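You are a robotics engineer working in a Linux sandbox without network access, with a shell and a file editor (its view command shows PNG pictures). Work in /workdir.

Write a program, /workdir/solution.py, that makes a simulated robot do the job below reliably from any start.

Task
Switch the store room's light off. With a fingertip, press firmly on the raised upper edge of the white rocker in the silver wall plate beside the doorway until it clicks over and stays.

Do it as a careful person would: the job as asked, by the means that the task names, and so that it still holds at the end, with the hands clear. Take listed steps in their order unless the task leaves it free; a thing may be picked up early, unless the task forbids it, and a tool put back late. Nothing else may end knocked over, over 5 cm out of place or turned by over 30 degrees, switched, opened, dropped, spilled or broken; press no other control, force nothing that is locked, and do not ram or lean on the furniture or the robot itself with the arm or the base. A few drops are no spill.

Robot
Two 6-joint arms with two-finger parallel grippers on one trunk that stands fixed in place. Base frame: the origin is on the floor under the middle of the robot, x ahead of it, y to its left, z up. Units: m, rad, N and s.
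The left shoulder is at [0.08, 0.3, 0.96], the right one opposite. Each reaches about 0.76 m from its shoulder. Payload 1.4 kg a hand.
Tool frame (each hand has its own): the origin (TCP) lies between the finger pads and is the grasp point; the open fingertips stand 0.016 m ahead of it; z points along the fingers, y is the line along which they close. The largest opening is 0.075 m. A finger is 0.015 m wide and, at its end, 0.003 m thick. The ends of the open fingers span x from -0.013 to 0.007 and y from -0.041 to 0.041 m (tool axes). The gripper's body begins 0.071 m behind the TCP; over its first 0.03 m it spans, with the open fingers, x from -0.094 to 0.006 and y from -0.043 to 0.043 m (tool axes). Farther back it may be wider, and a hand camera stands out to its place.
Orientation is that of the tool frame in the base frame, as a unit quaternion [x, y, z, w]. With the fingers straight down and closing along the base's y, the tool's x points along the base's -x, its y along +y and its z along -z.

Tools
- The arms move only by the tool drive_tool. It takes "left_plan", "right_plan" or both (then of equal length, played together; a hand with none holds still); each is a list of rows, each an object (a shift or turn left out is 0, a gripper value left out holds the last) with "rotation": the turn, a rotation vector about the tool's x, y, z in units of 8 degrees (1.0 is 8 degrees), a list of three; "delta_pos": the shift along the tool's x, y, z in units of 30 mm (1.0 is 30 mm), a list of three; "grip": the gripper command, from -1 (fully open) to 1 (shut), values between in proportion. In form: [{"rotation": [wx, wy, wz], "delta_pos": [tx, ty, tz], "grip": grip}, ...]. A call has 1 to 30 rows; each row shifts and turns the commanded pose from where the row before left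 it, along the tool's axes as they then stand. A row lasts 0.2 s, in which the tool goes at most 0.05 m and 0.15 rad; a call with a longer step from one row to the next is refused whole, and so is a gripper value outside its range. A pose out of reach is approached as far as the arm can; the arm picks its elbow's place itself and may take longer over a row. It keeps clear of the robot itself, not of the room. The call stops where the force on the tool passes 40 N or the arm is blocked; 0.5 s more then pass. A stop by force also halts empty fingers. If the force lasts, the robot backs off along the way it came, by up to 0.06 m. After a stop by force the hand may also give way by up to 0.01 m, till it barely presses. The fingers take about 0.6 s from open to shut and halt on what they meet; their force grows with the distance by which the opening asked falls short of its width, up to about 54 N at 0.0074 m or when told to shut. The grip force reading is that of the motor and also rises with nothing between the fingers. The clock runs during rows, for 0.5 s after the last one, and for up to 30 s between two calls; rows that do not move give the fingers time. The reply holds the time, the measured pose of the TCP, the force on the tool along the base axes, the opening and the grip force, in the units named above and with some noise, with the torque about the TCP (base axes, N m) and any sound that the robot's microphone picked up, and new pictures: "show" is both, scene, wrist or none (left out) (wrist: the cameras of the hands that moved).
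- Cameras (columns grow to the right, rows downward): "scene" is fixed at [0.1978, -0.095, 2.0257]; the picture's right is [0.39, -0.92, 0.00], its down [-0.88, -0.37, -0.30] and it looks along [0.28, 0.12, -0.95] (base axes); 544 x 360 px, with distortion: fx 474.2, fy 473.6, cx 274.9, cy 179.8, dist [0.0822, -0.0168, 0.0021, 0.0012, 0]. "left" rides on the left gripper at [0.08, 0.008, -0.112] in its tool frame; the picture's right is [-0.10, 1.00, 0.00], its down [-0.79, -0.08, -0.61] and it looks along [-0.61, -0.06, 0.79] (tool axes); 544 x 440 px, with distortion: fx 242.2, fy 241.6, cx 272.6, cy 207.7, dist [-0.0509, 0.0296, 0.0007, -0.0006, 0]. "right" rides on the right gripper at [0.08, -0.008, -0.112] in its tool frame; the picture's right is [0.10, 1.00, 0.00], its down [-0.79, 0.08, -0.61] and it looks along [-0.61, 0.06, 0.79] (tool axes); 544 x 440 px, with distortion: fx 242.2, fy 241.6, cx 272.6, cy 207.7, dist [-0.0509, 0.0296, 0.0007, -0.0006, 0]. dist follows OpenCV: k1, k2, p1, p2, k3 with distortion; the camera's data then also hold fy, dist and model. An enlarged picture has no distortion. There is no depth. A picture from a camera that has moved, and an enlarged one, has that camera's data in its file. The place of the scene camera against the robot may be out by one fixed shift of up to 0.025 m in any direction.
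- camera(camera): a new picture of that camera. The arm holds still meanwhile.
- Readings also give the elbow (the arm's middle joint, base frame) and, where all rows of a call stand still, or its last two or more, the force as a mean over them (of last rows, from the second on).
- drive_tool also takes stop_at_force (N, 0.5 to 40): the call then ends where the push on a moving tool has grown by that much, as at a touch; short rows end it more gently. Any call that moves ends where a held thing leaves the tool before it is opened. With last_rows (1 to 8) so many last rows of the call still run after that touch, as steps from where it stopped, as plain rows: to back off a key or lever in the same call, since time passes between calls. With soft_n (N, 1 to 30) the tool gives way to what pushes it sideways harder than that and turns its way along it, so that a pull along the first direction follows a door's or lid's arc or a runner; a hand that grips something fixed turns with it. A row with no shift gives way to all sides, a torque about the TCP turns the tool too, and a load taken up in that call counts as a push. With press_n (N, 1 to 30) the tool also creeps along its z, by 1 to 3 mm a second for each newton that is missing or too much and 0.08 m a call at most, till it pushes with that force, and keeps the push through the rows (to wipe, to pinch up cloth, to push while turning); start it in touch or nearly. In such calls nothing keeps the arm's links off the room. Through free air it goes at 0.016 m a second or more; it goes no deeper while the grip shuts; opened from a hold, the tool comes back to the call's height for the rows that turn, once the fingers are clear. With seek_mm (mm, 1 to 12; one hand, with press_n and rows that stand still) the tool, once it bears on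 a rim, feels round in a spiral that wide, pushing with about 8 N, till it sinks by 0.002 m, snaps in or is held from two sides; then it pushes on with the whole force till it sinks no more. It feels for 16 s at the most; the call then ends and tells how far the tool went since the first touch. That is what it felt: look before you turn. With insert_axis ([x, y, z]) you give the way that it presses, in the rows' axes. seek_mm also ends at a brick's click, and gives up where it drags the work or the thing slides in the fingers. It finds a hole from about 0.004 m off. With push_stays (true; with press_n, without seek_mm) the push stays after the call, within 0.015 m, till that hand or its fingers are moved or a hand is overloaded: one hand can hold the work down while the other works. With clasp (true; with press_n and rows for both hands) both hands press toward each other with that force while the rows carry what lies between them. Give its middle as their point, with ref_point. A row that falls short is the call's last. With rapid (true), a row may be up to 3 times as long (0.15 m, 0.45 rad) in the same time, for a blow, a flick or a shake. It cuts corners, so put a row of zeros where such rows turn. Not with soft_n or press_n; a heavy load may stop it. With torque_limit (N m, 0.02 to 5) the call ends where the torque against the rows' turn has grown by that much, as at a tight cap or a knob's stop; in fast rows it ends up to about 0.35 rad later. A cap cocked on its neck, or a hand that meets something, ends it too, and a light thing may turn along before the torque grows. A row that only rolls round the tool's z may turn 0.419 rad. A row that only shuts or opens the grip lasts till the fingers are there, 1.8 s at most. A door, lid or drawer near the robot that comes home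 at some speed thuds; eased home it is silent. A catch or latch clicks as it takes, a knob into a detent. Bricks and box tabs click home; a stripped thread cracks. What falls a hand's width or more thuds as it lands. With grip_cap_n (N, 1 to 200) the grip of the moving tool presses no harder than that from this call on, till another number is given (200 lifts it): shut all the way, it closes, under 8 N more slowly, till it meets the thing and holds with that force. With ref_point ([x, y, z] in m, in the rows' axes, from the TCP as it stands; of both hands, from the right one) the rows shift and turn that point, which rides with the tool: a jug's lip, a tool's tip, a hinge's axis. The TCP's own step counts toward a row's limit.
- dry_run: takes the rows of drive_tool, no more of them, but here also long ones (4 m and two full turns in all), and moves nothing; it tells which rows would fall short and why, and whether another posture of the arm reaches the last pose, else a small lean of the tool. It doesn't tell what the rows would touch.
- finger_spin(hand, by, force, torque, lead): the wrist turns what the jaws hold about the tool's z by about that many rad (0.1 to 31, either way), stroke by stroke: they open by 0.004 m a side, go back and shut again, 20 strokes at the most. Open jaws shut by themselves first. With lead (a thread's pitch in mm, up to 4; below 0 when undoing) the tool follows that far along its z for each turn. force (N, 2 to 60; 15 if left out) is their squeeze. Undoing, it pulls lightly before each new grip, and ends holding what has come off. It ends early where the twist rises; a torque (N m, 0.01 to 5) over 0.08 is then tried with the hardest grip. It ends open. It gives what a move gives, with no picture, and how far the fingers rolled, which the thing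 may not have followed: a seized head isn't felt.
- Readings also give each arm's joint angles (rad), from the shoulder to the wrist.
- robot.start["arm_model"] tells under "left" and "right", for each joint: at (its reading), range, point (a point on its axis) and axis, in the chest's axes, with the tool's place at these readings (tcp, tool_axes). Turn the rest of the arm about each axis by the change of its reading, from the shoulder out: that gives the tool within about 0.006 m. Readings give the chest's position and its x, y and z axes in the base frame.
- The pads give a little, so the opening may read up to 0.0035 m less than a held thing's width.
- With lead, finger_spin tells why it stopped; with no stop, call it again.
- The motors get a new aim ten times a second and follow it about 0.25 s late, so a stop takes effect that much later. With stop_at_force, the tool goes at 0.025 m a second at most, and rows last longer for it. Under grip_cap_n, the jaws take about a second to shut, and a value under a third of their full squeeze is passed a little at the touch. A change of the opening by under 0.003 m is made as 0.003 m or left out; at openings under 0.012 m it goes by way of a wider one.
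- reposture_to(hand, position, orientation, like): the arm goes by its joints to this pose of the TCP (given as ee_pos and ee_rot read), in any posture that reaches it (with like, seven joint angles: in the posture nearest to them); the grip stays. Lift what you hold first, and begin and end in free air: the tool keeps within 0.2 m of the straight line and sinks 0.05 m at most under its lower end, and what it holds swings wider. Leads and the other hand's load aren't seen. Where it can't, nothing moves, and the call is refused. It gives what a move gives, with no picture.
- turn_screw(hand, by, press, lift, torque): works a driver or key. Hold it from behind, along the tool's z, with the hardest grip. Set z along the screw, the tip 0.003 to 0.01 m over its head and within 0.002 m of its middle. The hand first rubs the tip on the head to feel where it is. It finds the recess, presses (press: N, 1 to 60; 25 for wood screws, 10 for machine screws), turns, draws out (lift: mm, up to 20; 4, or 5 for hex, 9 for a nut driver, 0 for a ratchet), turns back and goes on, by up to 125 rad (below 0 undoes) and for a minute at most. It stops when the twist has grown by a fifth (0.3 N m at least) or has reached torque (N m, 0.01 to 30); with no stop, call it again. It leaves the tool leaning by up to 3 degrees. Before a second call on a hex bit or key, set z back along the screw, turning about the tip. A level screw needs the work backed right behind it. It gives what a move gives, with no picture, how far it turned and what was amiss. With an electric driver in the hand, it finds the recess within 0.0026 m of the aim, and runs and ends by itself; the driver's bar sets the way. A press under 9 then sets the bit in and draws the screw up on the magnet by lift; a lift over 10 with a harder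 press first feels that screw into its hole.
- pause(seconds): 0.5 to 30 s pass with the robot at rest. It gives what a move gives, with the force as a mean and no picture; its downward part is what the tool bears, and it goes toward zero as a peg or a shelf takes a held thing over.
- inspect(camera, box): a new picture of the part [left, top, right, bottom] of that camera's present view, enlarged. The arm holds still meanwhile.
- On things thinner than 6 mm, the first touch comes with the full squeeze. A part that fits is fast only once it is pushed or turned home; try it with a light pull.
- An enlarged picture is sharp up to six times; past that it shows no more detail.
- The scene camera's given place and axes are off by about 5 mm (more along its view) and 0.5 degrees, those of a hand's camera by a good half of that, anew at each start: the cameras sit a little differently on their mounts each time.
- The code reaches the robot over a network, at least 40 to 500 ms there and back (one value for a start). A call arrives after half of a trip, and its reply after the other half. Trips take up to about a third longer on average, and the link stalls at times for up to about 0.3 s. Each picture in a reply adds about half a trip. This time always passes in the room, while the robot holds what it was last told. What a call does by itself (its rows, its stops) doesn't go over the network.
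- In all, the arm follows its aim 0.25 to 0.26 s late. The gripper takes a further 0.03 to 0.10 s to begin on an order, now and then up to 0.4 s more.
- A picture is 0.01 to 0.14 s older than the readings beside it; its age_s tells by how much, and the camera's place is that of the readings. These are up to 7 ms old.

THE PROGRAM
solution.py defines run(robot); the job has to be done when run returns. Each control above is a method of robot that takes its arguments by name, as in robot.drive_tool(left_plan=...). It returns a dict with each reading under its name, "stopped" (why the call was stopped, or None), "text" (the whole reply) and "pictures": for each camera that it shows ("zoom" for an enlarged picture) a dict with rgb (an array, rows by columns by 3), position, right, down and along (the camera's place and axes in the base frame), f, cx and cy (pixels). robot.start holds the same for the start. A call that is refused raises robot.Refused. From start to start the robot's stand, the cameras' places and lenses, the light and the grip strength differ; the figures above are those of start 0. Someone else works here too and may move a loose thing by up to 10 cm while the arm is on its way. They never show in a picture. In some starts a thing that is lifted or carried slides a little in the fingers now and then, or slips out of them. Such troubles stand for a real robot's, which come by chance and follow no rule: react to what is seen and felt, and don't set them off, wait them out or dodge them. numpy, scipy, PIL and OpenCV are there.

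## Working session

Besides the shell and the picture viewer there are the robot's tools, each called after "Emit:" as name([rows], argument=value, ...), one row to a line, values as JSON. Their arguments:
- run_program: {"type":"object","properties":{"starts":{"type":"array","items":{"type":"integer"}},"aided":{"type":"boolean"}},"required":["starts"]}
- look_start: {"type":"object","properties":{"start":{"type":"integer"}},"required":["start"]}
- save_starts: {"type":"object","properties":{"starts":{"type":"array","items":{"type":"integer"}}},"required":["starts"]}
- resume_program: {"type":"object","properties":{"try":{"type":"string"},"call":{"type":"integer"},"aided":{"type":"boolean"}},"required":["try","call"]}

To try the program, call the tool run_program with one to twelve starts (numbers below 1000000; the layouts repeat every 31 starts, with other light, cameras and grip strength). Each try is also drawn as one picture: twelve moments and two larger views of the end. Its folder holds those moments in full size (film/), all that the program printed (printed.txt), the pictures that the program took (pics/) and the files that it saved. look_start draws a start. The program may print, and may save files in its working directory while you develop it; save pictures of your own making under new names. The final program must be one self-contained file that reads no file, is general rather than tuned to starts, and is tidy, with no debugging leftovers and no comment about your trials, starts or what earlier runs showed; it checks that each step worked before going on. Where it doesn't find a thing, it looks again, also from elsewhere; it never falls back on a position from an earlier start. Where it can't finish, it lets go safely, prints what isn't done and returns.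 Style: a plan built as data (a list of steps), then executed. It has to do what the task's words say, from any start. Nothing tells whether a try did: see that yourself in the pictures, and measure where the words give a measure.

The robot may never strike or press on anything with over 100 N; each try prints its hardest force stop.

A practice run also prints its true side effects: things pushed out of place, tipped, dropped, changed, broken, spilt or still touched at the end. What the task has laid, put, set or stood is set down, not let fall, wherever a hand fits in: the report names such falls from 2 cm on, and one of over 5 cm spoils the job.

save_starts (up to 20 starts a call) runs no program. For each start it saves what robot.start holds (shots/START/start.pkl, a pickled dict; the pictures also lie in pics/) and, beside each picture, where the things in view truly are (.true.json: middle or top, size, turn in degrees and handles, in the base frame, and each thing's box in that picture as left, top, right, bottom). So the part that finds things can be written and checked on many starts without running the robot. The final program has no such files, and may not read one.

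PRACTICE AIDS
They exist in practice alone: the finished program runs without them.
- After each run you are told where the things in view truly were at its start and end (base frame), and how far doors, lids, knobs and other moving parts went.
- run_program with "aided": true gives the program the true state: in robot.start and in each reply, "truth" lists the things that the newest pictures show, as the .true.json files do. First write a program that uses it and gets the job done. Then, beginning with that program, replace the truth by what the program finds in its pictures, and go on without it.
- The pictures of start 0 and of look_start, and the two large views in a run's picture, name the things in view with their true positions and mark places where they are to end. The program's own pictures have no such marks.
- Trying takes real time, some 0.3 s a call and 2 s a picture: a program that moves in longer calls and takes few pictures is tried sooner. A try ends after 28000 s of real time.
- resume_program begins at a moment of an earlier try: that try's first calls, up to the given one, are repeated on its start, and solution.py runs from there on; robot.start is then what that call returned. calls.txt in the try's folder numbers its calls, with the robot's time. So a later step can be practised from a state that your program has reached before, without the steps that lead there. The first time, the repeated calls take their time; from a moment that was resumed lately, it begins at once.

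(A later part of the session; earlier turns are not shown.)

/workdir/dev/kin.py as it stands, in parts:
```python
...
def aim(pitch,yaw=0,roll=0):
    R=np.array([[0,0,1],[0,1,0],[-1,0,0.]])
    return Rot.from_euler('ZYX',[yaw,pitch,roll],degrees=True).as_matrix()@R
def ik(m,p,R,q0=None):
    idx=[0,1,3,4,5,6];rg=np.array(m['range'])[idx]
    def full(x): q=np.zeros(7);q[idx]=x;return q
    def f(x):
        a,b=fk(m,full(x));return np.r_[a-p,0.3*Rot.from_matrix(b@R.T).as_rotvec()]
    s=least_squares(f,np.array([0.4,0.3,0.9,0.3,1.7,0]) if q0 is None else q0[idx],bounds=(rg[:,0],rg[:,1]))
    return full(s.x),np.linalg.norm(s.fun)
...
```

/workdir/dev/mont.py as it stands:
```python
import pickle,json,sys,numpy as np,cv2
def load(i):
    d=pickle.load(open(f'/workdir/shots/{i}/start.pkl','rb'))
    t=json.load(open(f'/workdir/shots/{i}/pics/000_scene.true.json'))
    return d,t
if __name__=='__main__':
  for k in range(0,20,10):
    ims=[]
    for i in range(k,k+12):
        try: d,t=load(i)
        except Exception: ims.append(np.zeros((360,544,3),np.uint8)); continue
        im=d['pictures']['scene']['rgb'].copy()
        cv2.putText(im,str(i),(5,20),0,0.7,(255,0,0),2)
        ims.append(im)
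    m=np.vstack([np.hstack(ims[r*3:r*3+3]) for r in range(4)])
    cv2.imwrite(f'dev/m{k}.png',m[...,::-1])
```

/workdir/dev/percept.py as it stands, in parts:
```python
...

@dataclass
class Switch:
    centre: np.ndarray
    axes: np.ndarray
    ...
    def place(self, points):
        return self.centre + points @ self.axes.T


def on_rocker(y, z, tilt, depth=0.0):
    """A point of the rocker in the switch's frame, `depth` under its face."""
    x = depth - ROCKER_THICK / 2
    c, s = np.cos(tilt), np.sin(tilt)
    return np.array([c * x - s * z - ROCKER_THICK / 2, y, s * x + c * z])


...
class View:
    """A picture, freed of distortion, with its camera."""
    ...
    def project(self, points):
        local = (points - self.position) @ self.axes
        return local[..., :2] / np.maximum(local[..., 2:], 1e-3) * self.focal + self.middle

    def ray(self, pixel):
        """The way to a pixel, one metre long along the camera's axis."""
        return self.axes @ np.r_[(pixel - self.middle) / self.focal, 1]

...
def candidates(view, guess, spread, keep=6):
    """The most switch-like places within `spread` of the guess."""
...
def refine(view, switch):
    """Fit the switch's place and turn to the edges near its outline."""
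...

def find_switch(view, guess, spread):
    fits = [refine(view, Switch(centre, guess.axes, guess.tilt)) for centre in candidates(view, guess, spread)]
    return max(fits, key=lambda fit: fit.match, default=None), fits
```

View /workdir/dev/b.png

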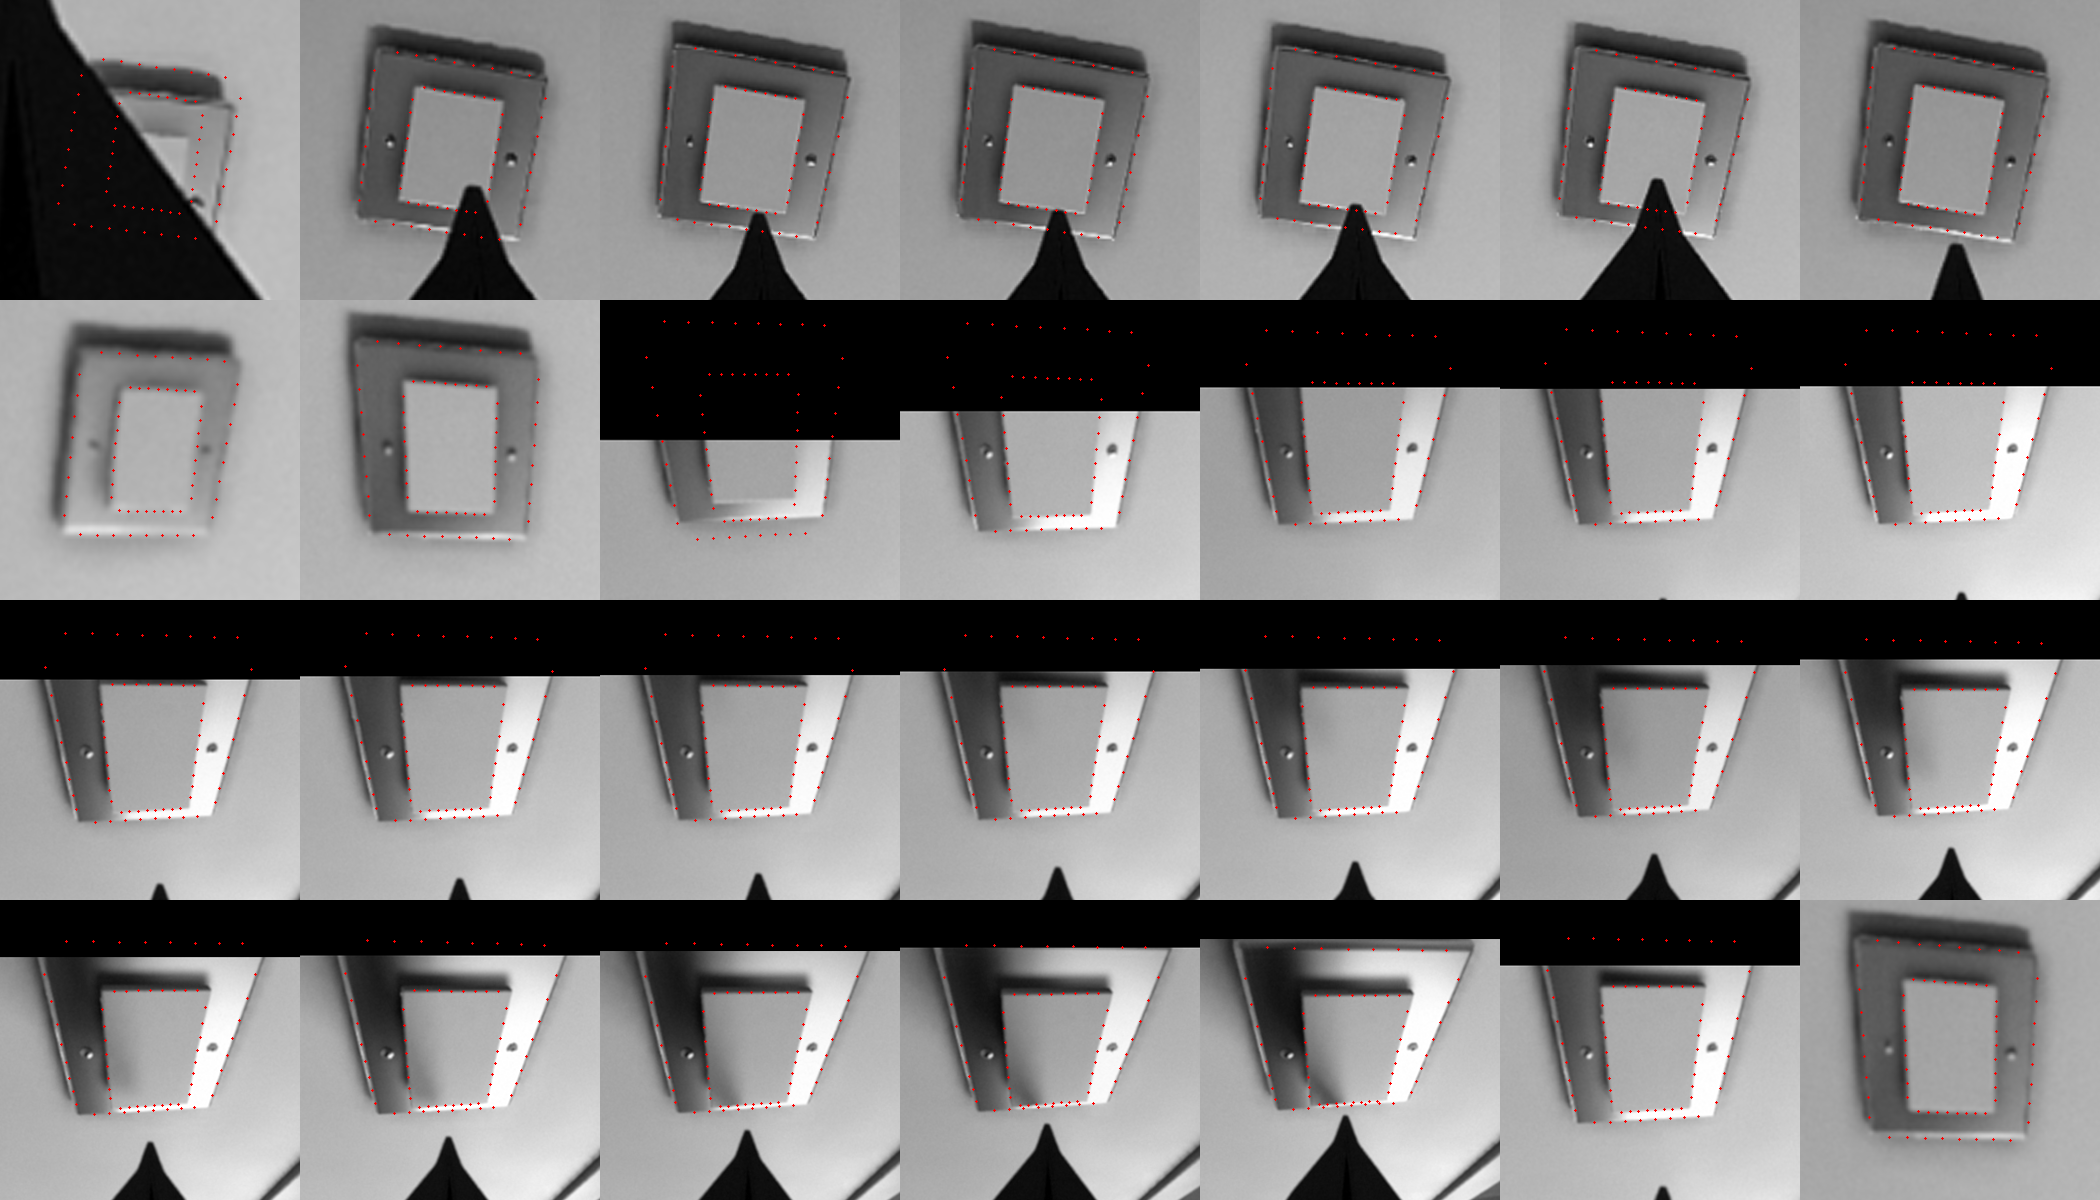

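```bash
cd /workdir; python - <<'E'
s=open('dev/percept.py').read()
s=s[:s.index('def find_switch')]
s+='''def find_switch(view, guess, spread):
    """The switch within `spread` of the guess, or None."""
    fits = [refine(view, Switch(centre, guess.axes, guess.tilt)) for centre in candidates(view, guess, spread)]
    return max((fit for fit in fits if fit.match > 0.45), key=lambda fit: fit.match, default=None)


def find_finger_end(view, expected):
    """The pixel of a dark finger's end near the expected place, or None."""
    u, v = np.rint(view.project(expected)).astype(int)
    zoom, half = 4, 22
    patch = cv2.resize(view.grey[v - half:v + half, u - half:u + half], None, fx=zoom, fy=zoom,
                       interpolation=cv2.INTER_CUBIC)
    dark, light = np.percentile(patch[-3 * zoom:], 10), np.median(patch)
    if dark > 0.6 * light:
        return None
    _, labels, stats, _ = cv2.connectedComponentsWithStats((patch < (dark + light) / 2).astype(np.uint8))
    label = max(set(labels[-1]) - {0}, key=lambda k: stats[k, cv2.CC_STAT_AREA])
    rows, columns = np.nonzero(labels == label)
    top = rows.min()
    if top < 2 * zoom:
        return None
    end = np.array([columns[rows < top + 2 * zoom].mean(), top])
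    return (end + 0.5) / zoom - 0.5 + [u - half, v - half]


def find_fingertip(view, position, axes, gap):
    """Where the shut fingers will end, in tool axes: the open ends' known spacing gives their distance."""
    half = np.array([0, (gap + FINGER_THICK) / 2, 0])
    ends = [find_finger_end(view, position + axes @ (FINGERTIP + side * half)) for side in (-1, 1)]
    if any(end is None for end in ends):
        return None
    first, second = (view.ray(end) for end in ends)
    reaches = np.linalg.lstsq(np.c_[-first, second], 2 * axes @ half, rcond=None)[0]
    tip = (view.position + (first * reaches[0] + second * reaches[1]) / 2 - position) @ axes
    return tip if np.linalg.norm(tip - FINGERTIP) < 0.014 else None
'''
s=s.replace("\n\n@dataclass","\nFINGERTIP = np.array([0.006, 0.0, 0.015])\nFINGER_THICK = 0.003\n\n\n@dataclass",1)
open('dev/percept2.py','w').write(s)
E
cat > dev/t3.py <<'E'
import sys; sys.path.insert(0,'dev')
from mont import *
from percept2 import *
np.set_printoptions(precision=4,suppress=True,linewidth=160)
T=[]
for i in range(40):
    d,t=load(i);v=View(d['pictures']['right']);R=Rotation.from_quat(d['right_ee_rot']).as_matrix();p=np.array(d['right_ee_pos'])
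    tip=find_fingertip(v,p,R,d['right_finger_gap'])
    ends=[find_finger_end(v,p+R@(FINGERTIP+[0,s*.039,0])) for s in(-1,1)]
    print(i,tip,np.linalg.norm(ends[0]-ends[1]).round(1));T.append(tip)
print(np.mean(T,0),np.std(T,0))
E
python dev/t3.py
```

```text
0 [0.0052 0.0009 0.0141] 129.2
1 [ 0.0094 -0.0001  0.0156] 130.2
2 [ 0.0042 -0.0007  0.0145] 128.2
3 [ 0.0082 -0.0002  0.0094] 134.6
4 [ 0.005  -0.0025  0.016 ] 128.1
5 [ 0.0078 -0.0008  0.0117] 131.9
6 [ 0.0061 -0.0009  0.0178] 127.0
7 [ 0.0101 -0.0014  0.0139] 131.9
8 [ 0.0084 -0.0015  0.0159] 129.8
9 [ 0.0067 -0.0001  0.0158] 128.7
10 [ 0.006  -0.0009  0.0116] 131.5
11 [ 0.0053 -0.0021  0.0146] 129.6
12 [0.0112 0.0027 0.0117] 133.8
13 [ 0.004  -0.0022  0.0123] 130.2
14 [0.0071 0.0029 0.0137] 129.7
15 [ 0.0082 -0.0017  0.0116] 132.9
16 [0.0068 0.0017 0.0197] 125.9
17 [ 0.0013 -0.0015  0.0151] 126.8
18 [0.0057 0.001  0.0143] 129.5
19 [ 0.0081 -0.0025  0.0147] 130.5
20 [ 0.0057 -0.004   0.0114] 132.3
21 [ 0.0039 -0.0007  0.0197] 124.1
22 [0.0067 0.0005 0.0132] 130.7
23 [ 0.007  -0.0012  0.0125] 131.3
24 [0.0064 0.0007 0.0115] 131.5
25 [0.007  0.0013 0.0098] 132.8
26 [ 0.0029 -0.0026  0.0138] 128.3
27 [ 0.0059 -0.0002  0.0088] 133.5
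28 [0.0074 0.0005 0.0154] 129.4
29 [0.0065 0.0018 0.012 ] 131.2
30 [0.0074 0.0006 0.0102] 132.9
31 [ 0.0067 -0.0001  0.0169] 128.3
32 [0.0062 0.0002 0.0167] 128.5
33 [0.007  0.0002 0.0124] 131.2
34 [ 0.0069 -0.0037  0.0144] 130.5
35 [ 0.0024 -0.003   0.0144] 127.9
36 [ 0.0046 -0.0014  0.0157] 127.8
37 [ 0.0085 -0.0006  0.0147] 130.9
38 [ 0.0081 -0.0007  0.0116] 133.0
39 [0.0073 0.0007 0.0145] 130.2
[ 0.0065 -0.0005  0.0138] [0.002  0.0016 0.0025]
```

```bash
cd /workdir; python - <<'E'
import sys; sys.path.insert(0,'dev')
from kin import *
m=d['arm_model']['right']
for y,z in((-0.05,1.29),(-0.05,1.31),(-0.03,1.33)):
  for yaw in (6,12,18):
    out=[]
    for pitch in (-12,-15,-18,-21,-25,-30):
        R=aim(pitch,yaw);best=0
        for x in np.arange(0.63,0.76,0.005):
            q,e=ik(m,np.array([x,y,z])-R@[.006,0,.014],R)
            if e<1e-4 and q[3]>0.3: best=x
        out.append(round(float(best),3))
    print(y,z,yaw,out)
E
cat > dev/ctl.py <<'E'


class NotDone(Exception):
    """A step could not be finished."""


def pointing(up, left):
    """Tool axes with the fingers pointing ahead, raised and turned by these degrees, the camera below them."""
    return Rotation.from_euler("ZY", [left, 90 - up], degrees=True).as_matrix()


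class Hand:
    """One arm, with its latest readings."""

    def __init__(self, robot, side):
        self.robot, self.side, self.reply = robot, side, robot.start
        self.tip = FINGERTIP

    @property
    def position(self):
        return np.array(self.reply[f"{self.side}_ee_pos"])

    @property
    def axes(self):
        return Rotation.from_quat(self.reply[f"{self.side}_ee_rot"]).as_matrix()

    @property
    def fingertip(self):
        return self.position + self.axes @ self.tip

    def rows(self, shift, axes, stride):
        turn = Rotation.from_matrix(self.axes.T @ axes).as_rotvec()
        count = int(np.clip(np.ceil(max(np.linalg.norm(shift) / stride, np.linalg.norm(turn) / 0.1)), 1, 28))
        steps = [(self.axes @ Rotation.from_rotvec(turn * i / count).as_matrix()).T @ shift for i in range(count)]
        return [{"delta_pos": (step / count / 0.03).tolist(), "rotation": (turn / count / np.radians(8)).tolist()}
                for step in steps]

    def drive(self, rows, **options):
        self.reply = self.robot.drive_tool(**{f"{self.side}_plan": rows}, **options)

    def move(self, tip, axes=None, stride=0.025, grip=None, **options):
        axes = self.axes if axes is None else axes
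        rows = self.rows(tip - axes @ self.tip - self.position, axes, stride) + [{}]
        if grip is not None:
            rows[0]["grip"] = grip
        self.drive(rows, **options)

    def view(self):
        self.reply = self.robot.camera(camera=self.side)
        return View(self.reply["pictures"][self.side])


def run(robot):
    np.set_printoptions(precision=4, suppress=True, linewidth=160)
    s = find_switch(View(robot.start["pictures"]["scene"]), Switch(np.array([0.55, 0, 1.25]), np.eye(3)), 0.35)
    print("scene", s.centre, s.match)
    h = Hand(robot, "right")
    yaw = 12
    h.move(s.centre + [-0.19, -0.05, 0], pointing(0, yaw), show="wrist")
    v = View(h.reply["pictures"]["right"])
    s = find_switch(v, Switch(s.centre, np.eye(3)), 0.07)
    h.tip = find_fingertip(v, h.position, h.axes, h.reply["right_finger_gap"])
    print("look", s.centre, s.match, h.tip)
    for gap, axes in ((0.07, pointing(18, yaw)), (0.035, None), (0.015, None), (0.010, None)):
        t = on_rocker(0, 0.018, TOP_OUT)
        h.move(s.place(t + [-gap, 0, -0.25 * max(0, gap - 0.015)]), axes, stride=0.015, grip=1, show="wrist")
        s = find_switch(View(h.reply["pictures"]["right"]), s, 0.03)
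        print(gap, s.centre, round(s.match, 2), "off", (h.fingertip - s.centre) @ s.axes - t, h.reply["right_force"])
    for i in range(16):
        h.drive(h.rows(s.axes[:, 0] * 0.002, h.axes, 0.002) + [{}, {}], show="wrist")
        v = View(h.reply["pictures"]["right"])
        a, b = (refine(v, Switch(s.centre, s.axes, k)) for k in (TOP_OUT, TOP_IN))
        f = a if a.match > b.match else b
        print(i, (h.fingertip - s.centre) @ s.axes - t, (h.fingertip - f.centre) @ f.axes - t, round(a.match, 2), round(b.match, 2), h.reply["right_mean force"],
              [x.get("now") for x in h.reply["truth"]], h.reply["stopped"], [l for l in h.reply["text"].split("\n") if not l.startswith(("left", "right_", "chest", "t:", "right joints"))])
        if h.reply["right_mean force"][0] < -28: break
    print(h.reply.keys())
    for gap in (0.035, 0.07):
        h.move(s.place(t + [-gap, 0, -0.25 * max(0, gap - 0.015)]), show="both")
        v = View(h.reply["pictures"]["right"])
        a, b = (find_switch(v, Switch(s.centre, s.axes, k), 0.015) for k in (TOP_OUT, TOP_IN))
        print(a, b)
E
cat > dev/wrap.py <<'E'


_run = run


def run(robot):
    import pickle
    log = [("start", {}, robot.start)]

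    class Spy:
        start, Refused = robot.start, robot.Refused

        def __getattr__(self, name):
            def call(**kw):
                r = getattr(robot, name)(**kw)
                log.append((name, kw, r))
                return r
            return call
    try:
        _run(Spy())
    finally:
        pickle.dump(log, open("log.pkl", "wb"))
E
cat dev/percept2.py dev/ctl.py dev/wrap.py > solution.py; python -c "
import pickle;print(type(pickle.load(open('runs/004_start1/log.pkl','rb'))[1]['truth']))"
```

```text
-0.05 1.29 6 [0.68, 0.69, 0.7, 0.71, 0.715, 0.725]
-0.05 1.29 12 [0.685, 0.695, 0.705, 0.715, 0.72, 0.73]
-0.05 1.29 18 [0.69, 0.7, 0.71, 0.715, 0.725, 0.73]
-0.05 1.31 6 [0.66, 0.67, 0.685, 0.695, 0.7, 0.71]
-0.05 1.31 12 [0.665, 0.68, 0.69, 0.7, 0.71, 0.715]
-0.05 1.31 18 [0.67, 0.68, 0.69, 0.7, 0.71, 0.72]
-0.03 1.33 6 [0.0, 0.64, 0.655, 0.665, 0.675, 0.685]
-0.03 1.33 12 [0.635, 0.65, 0.66, 0.67, 0.685, 0.695]
-0.03 1.33 18 [0.64, 0.655, 0.665, 0.675, 0.685, 0.695]
<class 'list'>
```

Emit:
run_program(starts=[1,0,2], aided=true)

```text
start 1: the program ran to its end; ended at 45 s after 23 calls; force stops 0; side effects: none; picture: runs/005_start1/film.png
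truly, at the start (base frame, m): second light switch rocker middle [0.636, -0.05, 1.293], turned to 7.0 degrees (shut -7.0, open 7.0); teacup middle [0.43, -0.65, 0.941], turned -180.0 degrees; teacup middle [0.28, -0.65, 0.941], turned -180.0 degrees; teacup middle [0.13, -0.65, 0.941], turned -180.0 degrees
truly, at the end (base frame, m): second light switch rocker middle [0.636, -0.05, 1.293], turned to 7.0 degrees (shut -7.0, open 7.0)
truly, parts that move: second light switch rocker turns from -7 (shut) to 7 (open) degrees: 7 at the start, -7 to 7 on the way, 7 at the end
 ] [0.0002 0.0017 0.0017] 0.4 0.41 [-7.55, -3.12, -4.71] [-7.0] None []
5 [-0.0002  0.002   0.0015] [0.0006 0.0018 0.0022] 0.37 0.45 [-10.91, -3.84, -5.49] [-7.0] None []
6 [0.0001 0.0023 0.0022] [0.0002 0.0022 0.0025] 0.3 0.5 [-14.3, -4.92, -6.79] [-7.0] None []
7 [0.0004 0.0024 0.003 ] [0.0009 0.0021 0.0041] 0.38 0.4 [-17.54, -6.53, -8.0] [-7.0] None []
8 [0.0006 0.0026 0.0032] [0.0004 0.0025 0.004 ] 0.28 0.4 [-19.49, -6.73, -7.91] [-7.0] None []
9 [0.0009 0.0032 0.0042] [0.0009 0.0025 0.0051] 0.38 0.39 [-22.99, -8.09, -10.4] [-7.0] None []
10 [0.0012 0.0036 0.0047] [0.0015 0.0033 0.0057] 0.44 0.46 [-23.5, -8.05, -9.54] [-7.0] None []
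11 [0.0016 0.004  0.0057] [0.001  0.0038 0.0061] 0.34 0.42 [-24.85, -8.58, -9.67] [-7.0] None []
12 [0.0016 0.0044 0.007 ] [0.0016 0.0041 0.0081] 0.38 0.45 [-24.24, -7.84, -8.91] [-7.0] None []
13 [0.0058 0.0049 0.0101] [0.0052 0.0046 0.0103] 0.41 0.43 [-20.65, -6.09, -7.54] [-7.0] None []
14 [0.0062 0.005  0.0102] [0.0056 0.0045 0.0109] 0.31 0.48 [-25.18, -7.75, -9.52] [-7.0] None []
15 [0.0063 0.0051 0.0103] [0.0053 0.0046 0.0112] 0.36 0.39 [-28.01, -8.63, -10.97] [-7.0] None []
dict_keys(['stopped', 'text', 't', 'left_ee_pos', 'left_ee_rot', 'left_force', 'left_mean force', 'left_moment', 'left_finger_gap', 'left_grip_force', 'left_joint angles', 'left_elbow', 'right_ee_pos', 'right_ee_rot', 'right_force', 'right_mean force', 'right_moment', 'right_finger_gap', 'right_grip_force', 'right_joint angles', 'right_elbow', "right joints allow a turn about the tool's z of", 'chest position', 'chest axes', 'truth', 'pictures'])
Switch(centre=array([ 0.671 , -0.0469,  1.2754]), axes=array([[ 0.9991,  0.0002,  0.0434],
       [-0.0014,  0.9996,  0.0269],
       [-0.0434, -0.0269,  0.9987]]), tilt=np.float64(0.12217304763960307), match=0.6829159599813621) Switch(centre=array([ 0.671 , -0.047 ,  1.2711]), axes=array([[ 0.9994, -0.0083, -0.0333],
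       [ 0.0096,  0.9992,  0.0385],
       [ 0.0329, -0.0388,  0.9987]]), tilt=np.float64(-0.12217304763960307), match=0.5744332604790752)
Switch(centre=array([ 0.6692, -0.0462,  1.269 ]), axes=array([[ 0.9979,  0.001 ,  0.0645],
       [-0.0033,  0.9994,  0.035 ],
       [-0.0644, -0.0351,  0.9973]]), tilt=np.float64(0.12217304763960307), match=0.7877644258247976) Switch(centre=array([ 0.672 , -0.0456,  1.2775]), axes=array([[ 0.9852, -0.0212,  0.17  ],
       [ 0.0107,  0.998 ,  0.0624],
       [-0.1709, -0.0596,  0.9835]]), tilt=np.float64(-0.12217304763960307), match=0.6152984042497016)

start 0: the program ran to its end; ended at 39 s after 23 calls; force stops 0; side effects: none; picture: runs/005_start0/film.png
truly, at the start (base frame, m): second light switch rocker middle [0.586, -0.1, 1.293], turned to 7.0 degrees (shut -7.0, open 7.0)
truly, at the end (base frame, m): second light switch rocker middle [0.586, -0.1, 1.293], turned to -7.0 degrees (shut -7.0, open 7.0)
truly, parts that move: second light switch rocker turns from -7 (shut) to 7 (open) degrees: 7 at the start, -7 to 7 on the way, -7 at the end
1.3095] 0.92 off [-0.0357 -0.0002  0.0027] [-3.7, -1.7, -3.8]
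0.015 [ 0.5862 -0.0984  1.3095] 0.87 off [-0.0145 -0.0012 -0.0013] [-3.7, -0.7, -3.0]
0.01 [ 0.5828 -0.0997  1.3031] 0.7 off [-0.0049  0.0013  0.0085] [-3.8, -1.0, -4.5]
0 [-0.0035  0.0014  0.0092] [-0.0032  0.0018  0.0094] 0.66 0.6 [-4.54, -1.39, -4.1] [7.0] None []
1 [-0.0012  0.0015  0.0084] [-0.0014  0.0019  0.0084] 0.66 0.56 [-5.05, -1.81, -4.12] [7.0] None []
2 [0.0004 0.0019 0.0086] [0.0014 0.0027 0.0106] 0.63 0.58 [-6.24, -1.85, -5.06] [5.3] None []
3 [0.0025 0.0021 0.009 ] [-0.0049  0.0012  0.0056] 0.56 0.42 [-5.47, -1.91, -4.37] [-6.9] None ['heard: click']
4 [0.0048 0.003  0.0072] [-0.0022  0.0021  0.005 ] 0.49 0.42 [-4.92, -1.57, -4.29] [-7.0] None []
5 [0.0052 0.003  0.0073] [-0.002   0.0024  0.0053] 0.5 0.41 [-8.14, -2.61, -6.05] [-7.0] None []
6 [0.0053 0.003  0.0073] [0.0034 0.0025 0.0063] 0.47 0.49 [-8.61, -2.15, -5.43] [-7.0] None []
7 [0.0058 0.0028 0.0069] [-0.0021  0.0023  0.0052] 0.5 0.44 [-11.34, -3.04, -6.11] [-7.0] None []
8 [0.006  0.0028 0.0069] [-0.002   0.0023  0.005 ] 0.46 0.46 [-13.21, -3.16, -6.94] [-7.0] None []
9 [0.0063 0.0027 0.0069] [-0.0019  0.0025  0.0054] 0.52 0.48 [-15.13, -3.94, -7.85] [-7.0] None []
10 [0.0065 0.0031 0.0064] [-0.0019  0.0025  0.0052] 0.48 0.44 [-17.83, -4.31, -7.8] [-7.0] None []
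11 [0.0067 0.0031 0.0064] [0.0033 0.0025 0.0061] 0.36 0.45 [-19.71, -4.25, -8.58] [-7.0] None []
12 [0.0069 0.0031 0.0062] [0.0034 0.0024 0.0061] 0.36 0.48 [-20.16, -4.68, -8.24] [-7.0] None []
13 [0.0074 0.0033 0.0062] [0.0038 0.0026 0.0067] 0.4 0.46 [-21.95, -4.86, -8.61] [-7.0] None []
14 [0.0077 0.0033 0.0061] [0.0034 0.0024 0.006 ] 0.34 0.45 [-23.91, -5.37, -9.28] [-7.0] None []
15 [0.0079 0.0033 0.006 ] [0.0038 0.0025 0.0064] 0.32 0.51 [-24.49, -5.15, -8.92] [-7.0] None []
dict_keys(['stopped', 'text', 't', 'left_ee_pos', 'left_ee_rot', 'left_force', 'left_mean force', 'left_moment', 'left_finger_gap', 'left_grip_force', 'left_joint angles', 'left_elbow', 'right_ee_pos', 'right_ee_rot', 'right_force', 'right_mean force', 'right_moment', 'right_finger_gap', 'right_grip_force', 'right_joint angles', 'right_elbow', "right joints allow a turn about the tool's z of", 'chest position', 'chest axes', 'truth', 'pictures'])
Switch(centre=array([ 0.5812, -0.0983,  1.3079]), axes=array([[ 0.9997,  0.0212, -0.0078],
       [-0.0219,  0.9948, -0.0993],
       [ 0.0056,  0.0994,  0.995 ]]), tilt=np.float64(0.12217304763960307), match=0.4776681097867176) None
None None

start 2: the program crashed; ended at 5 s after 1 calls; force stops 0; side effects: none; picture: runs/005_start2/film.png
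truly, at the start (base frame, m): second light switch rocker middle [0.636, -0.1, 1.293], turned to 7.0 degrees (shut -7.0, open 7.0); teacup middle [0.43, -0.7, 0.941], turned -180.0 degrees; teacup middle [0.28, -0.7, 0.941], turned -180.0 degrees
truly, at the end (base frame, m): second light switch rocker middle [0.636, -0.1, 1.293], turned to 7.0 degrees (shut -7.0, open 7.0)
truly, parts that move: second light switch rocker turns from -7 (shut) to 7 (open) degrees: 7 at the start, 7 to 7 on the way, 7 at the end
scene [ 0.6341 -0.0871  1.2871] 0.6705827996647726
look [ 0.6523 -0.0907  1.2765] 0.6782624557555994 None
Traceback (most recent call last):
  File "solution.py", line 332, in run
    _run(Spy())
    ~~~~^^^^^^^
  File "solution.py", line 296, in run
    h.move(s.place(t + [-gap, 0, -0.25 * max(0, gap - 0.015)]), axes, stride=0.015, grip=1, show="wrist")
    ~~~~~~^^^^^^^^^^^^^^^^^^^^^^^^^^^^^^^^^^^^^^^^^^^^^^^^^^^^^^^^^^^^^^^^^^^^^^^^^^^^^^^^^^^^^^^^^^^^^^^
  File "solution.py", line 273, in move
    rows = self.rows(tip - axes @ self.tip - self.position, axes, stride) + [{}]
                           ~~~~~^~~~~~~~~~
ValueError: matmul: Input operand 1 does not have enough dimensions (has 0, gufunc core with signature (n?,k),(k,m?)->(n?,m?) requires 1)
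```

```bash
cd /workdir; head -12 runs/005_start1/printed.txt | cut -c1-200; python - <<'E'
import pickle,numpy as np,cv2
for run in ('005_start1','005_start0'):
    L=pickle.load(open(f'runs/{run}/log.pkl','rb'));ims=[]
    for i,(n,kw,r) in enumerate(L):
        if i>18 or i<7: print(i,r['t'],r['right_ee_pos'],r['right_force'],[x.get('now') for x in r['truth']][:1],r.get('heard'))
        if i in (1,3,4,5,7,8,9,10,14,21,22,23):
            im=cv2.resize(r['pictures']['right']['rgb'][0:240,130:420,::-1],None,fx=1.6,fy=1.6,interpolation=cv2.INTER_CUBIC);cv2.putText(im,str(i),(5,20),0,.7,(0,0,255),2);ims.append(im)
    cv2.imwrite(f'dev/{run}.png',np.vstack([np.hstack(ims[r:r+4]) for r in range(0,12,4)]))
E
```

```text
scene [ 0.6475 -0.0597  1.3106] 0.8446956009970439
look [ 0.6573 -0.0505  1.2545] 0.7509177418882905 [ 0.0081 -0.0003  0.0164]
0.07 [ 0.6729 -0.0473  1.2696] 0.89 off [-0.0854 -0.0004 -0.0215] [-3.2, -0.3, -0.2]
0.035 [ 0.6706 -0.0488  1.2723] 0.87 off [-0.0344  0.0021 -0.007 ] [-5.2, -2.3, -2.6]
0.015 [ 0.6696 -0.0492  1.2737] 0.81 off [-0.0131 -0.     -0.001 ] [-5.3, -1.8, -2.4]
0.01 [ 0.6697 -0.0496  1.2742] 0.76 off [-0.01    0.0015  0.0005] [-6.1, -2.4, -2.8]
0 [-0.0075  0.001   0.0008] [-0.0073  0.0006  0.0005] 0.72 0.6 [-8.02, -2.88, -4.4] [7.0] None []
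1 [-0.0056  0.0014  0.0004] [-0.0065  0.001   0.0001] 0.66 0.54 [-7.34, -2.86, -4.28] [6.7] None []
2 [-0.0042  0.0016  0.001 ] [-0.0048  0.0012 -0.0004] 0.71 0.56 [-9.08, -3.44, -5.29] [3.1] None []
3 [-0.0023  0.0013  0.0012] [-0.001   0.0008  0.0023] 0.41 0.45 [-8.15, -3.02, -4.63] [-6.9] None ['heard: click']
4 [-0.0004  0.0019  0.001 ] [0.0002 0.0017 0.0017] 0.4 0.41 [-7.55, -3.12, -4.71] [-7.0] None []
5 [-0.0002  0.002   0.0015] [0.0006 0.0018 0.0022] 0.37 0.45 [-10.91, -3.84, -5.49] [-7.0] None []
0 0.0 [0.3944, -0.2984, 0.8843] [0.7, 0.6, -0.1] [7.0] None
1 6.8 [0.4405, -0.1142, 1.3126] [-0.8, -2.0, -3.1] [7.0] None
2 10.2 [0.5604, -0.0512, 1.2738] [-3.2, -0.3, -0.2] [7.0] None
3 12.3 [0.61, -0.0502, 1.2879] [-5.2, -2.3, -2.6] [7.0] None
4 14.0 [0.6303, -0.0521, 1.2934] [-5.3, -1.8, -2.4] [7.0] None
5 15.5 [0.6334, -0.051, 1.2951] [-6.1, -2.4, -2.8] [7.0] None
6 17.2 [0.6359, -0.0515, 1.2953] [-6.2, -1.6, -2.8] [7.0] None
19 37.5 [0.6496, -0.0472, 1.3041] [-17.0, -5.5, -5.6] [-7.0] None
20 39.0 [0.65, -0.0471, 1.3043] [-23.3, -6.9, -8.7] [-7.0] None
21 40.6 [0.6502, -0.0469, 1.3045] [-27.2, -7.6, -9.3] [-7.0] None
22 42.2 [0.6312, -0.0545, 1.2673] [-0.5, -0.2, -2.5] [7.0] click
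23 44.4 [0.5727, -0.055, 1.2932] [4.0, 1.5, 2.1] [7.0] None
0 0.0 [0.3976, -0.2983, 0.8842] [0.2, 0.2, 0.4] [7.0] None
1 6.0 [0.3987, -0.1442, 1.2939] [-1.0, -2.3, -5.5] [7.0] None
2 8.8 [0.5021, -0.0967, 1.3134] [-3.5, -1.1, -3.4] [7.0] None
3 10.3 [0.5269, -0.1038, 1.3281] [-3.7, -1.7, -3.8] [7.0] None
4 11.9 [0.5472, -0.1044, 1.3244] [-3.7, -0.7, -3.0] [7.0] None
5 13.3 [0.5514, -0.104, 1.327] [-3.8, -1.0, -4.5] [7.0] None
6 14.8 [0.5527, -0.104, 1.3278] [-3.9, -1.1, -4.2] [7.0] None
19 32.6 [0.5639, -0.1026, 1.327] [-21.4, -4.5, -8.2] [-7.0] None
20 33.9 [0.5642, -0.1026, 1.3271] [-22.4, -5.5, -9.0] [-7.0] None
21 35.3 [0.5644, -0.1026, 1.3271] [-23.6, -6.1, -8.3] [-7.0] None
22 36.7 [0.5514, -0.102, 1.3031] [4.6, 1.3, 2.7] [-7.0] None
23 38.8 [0.4867, -0.0999, 1.3063] [3.7, 0.8, 2.9] [-7.0] None
```

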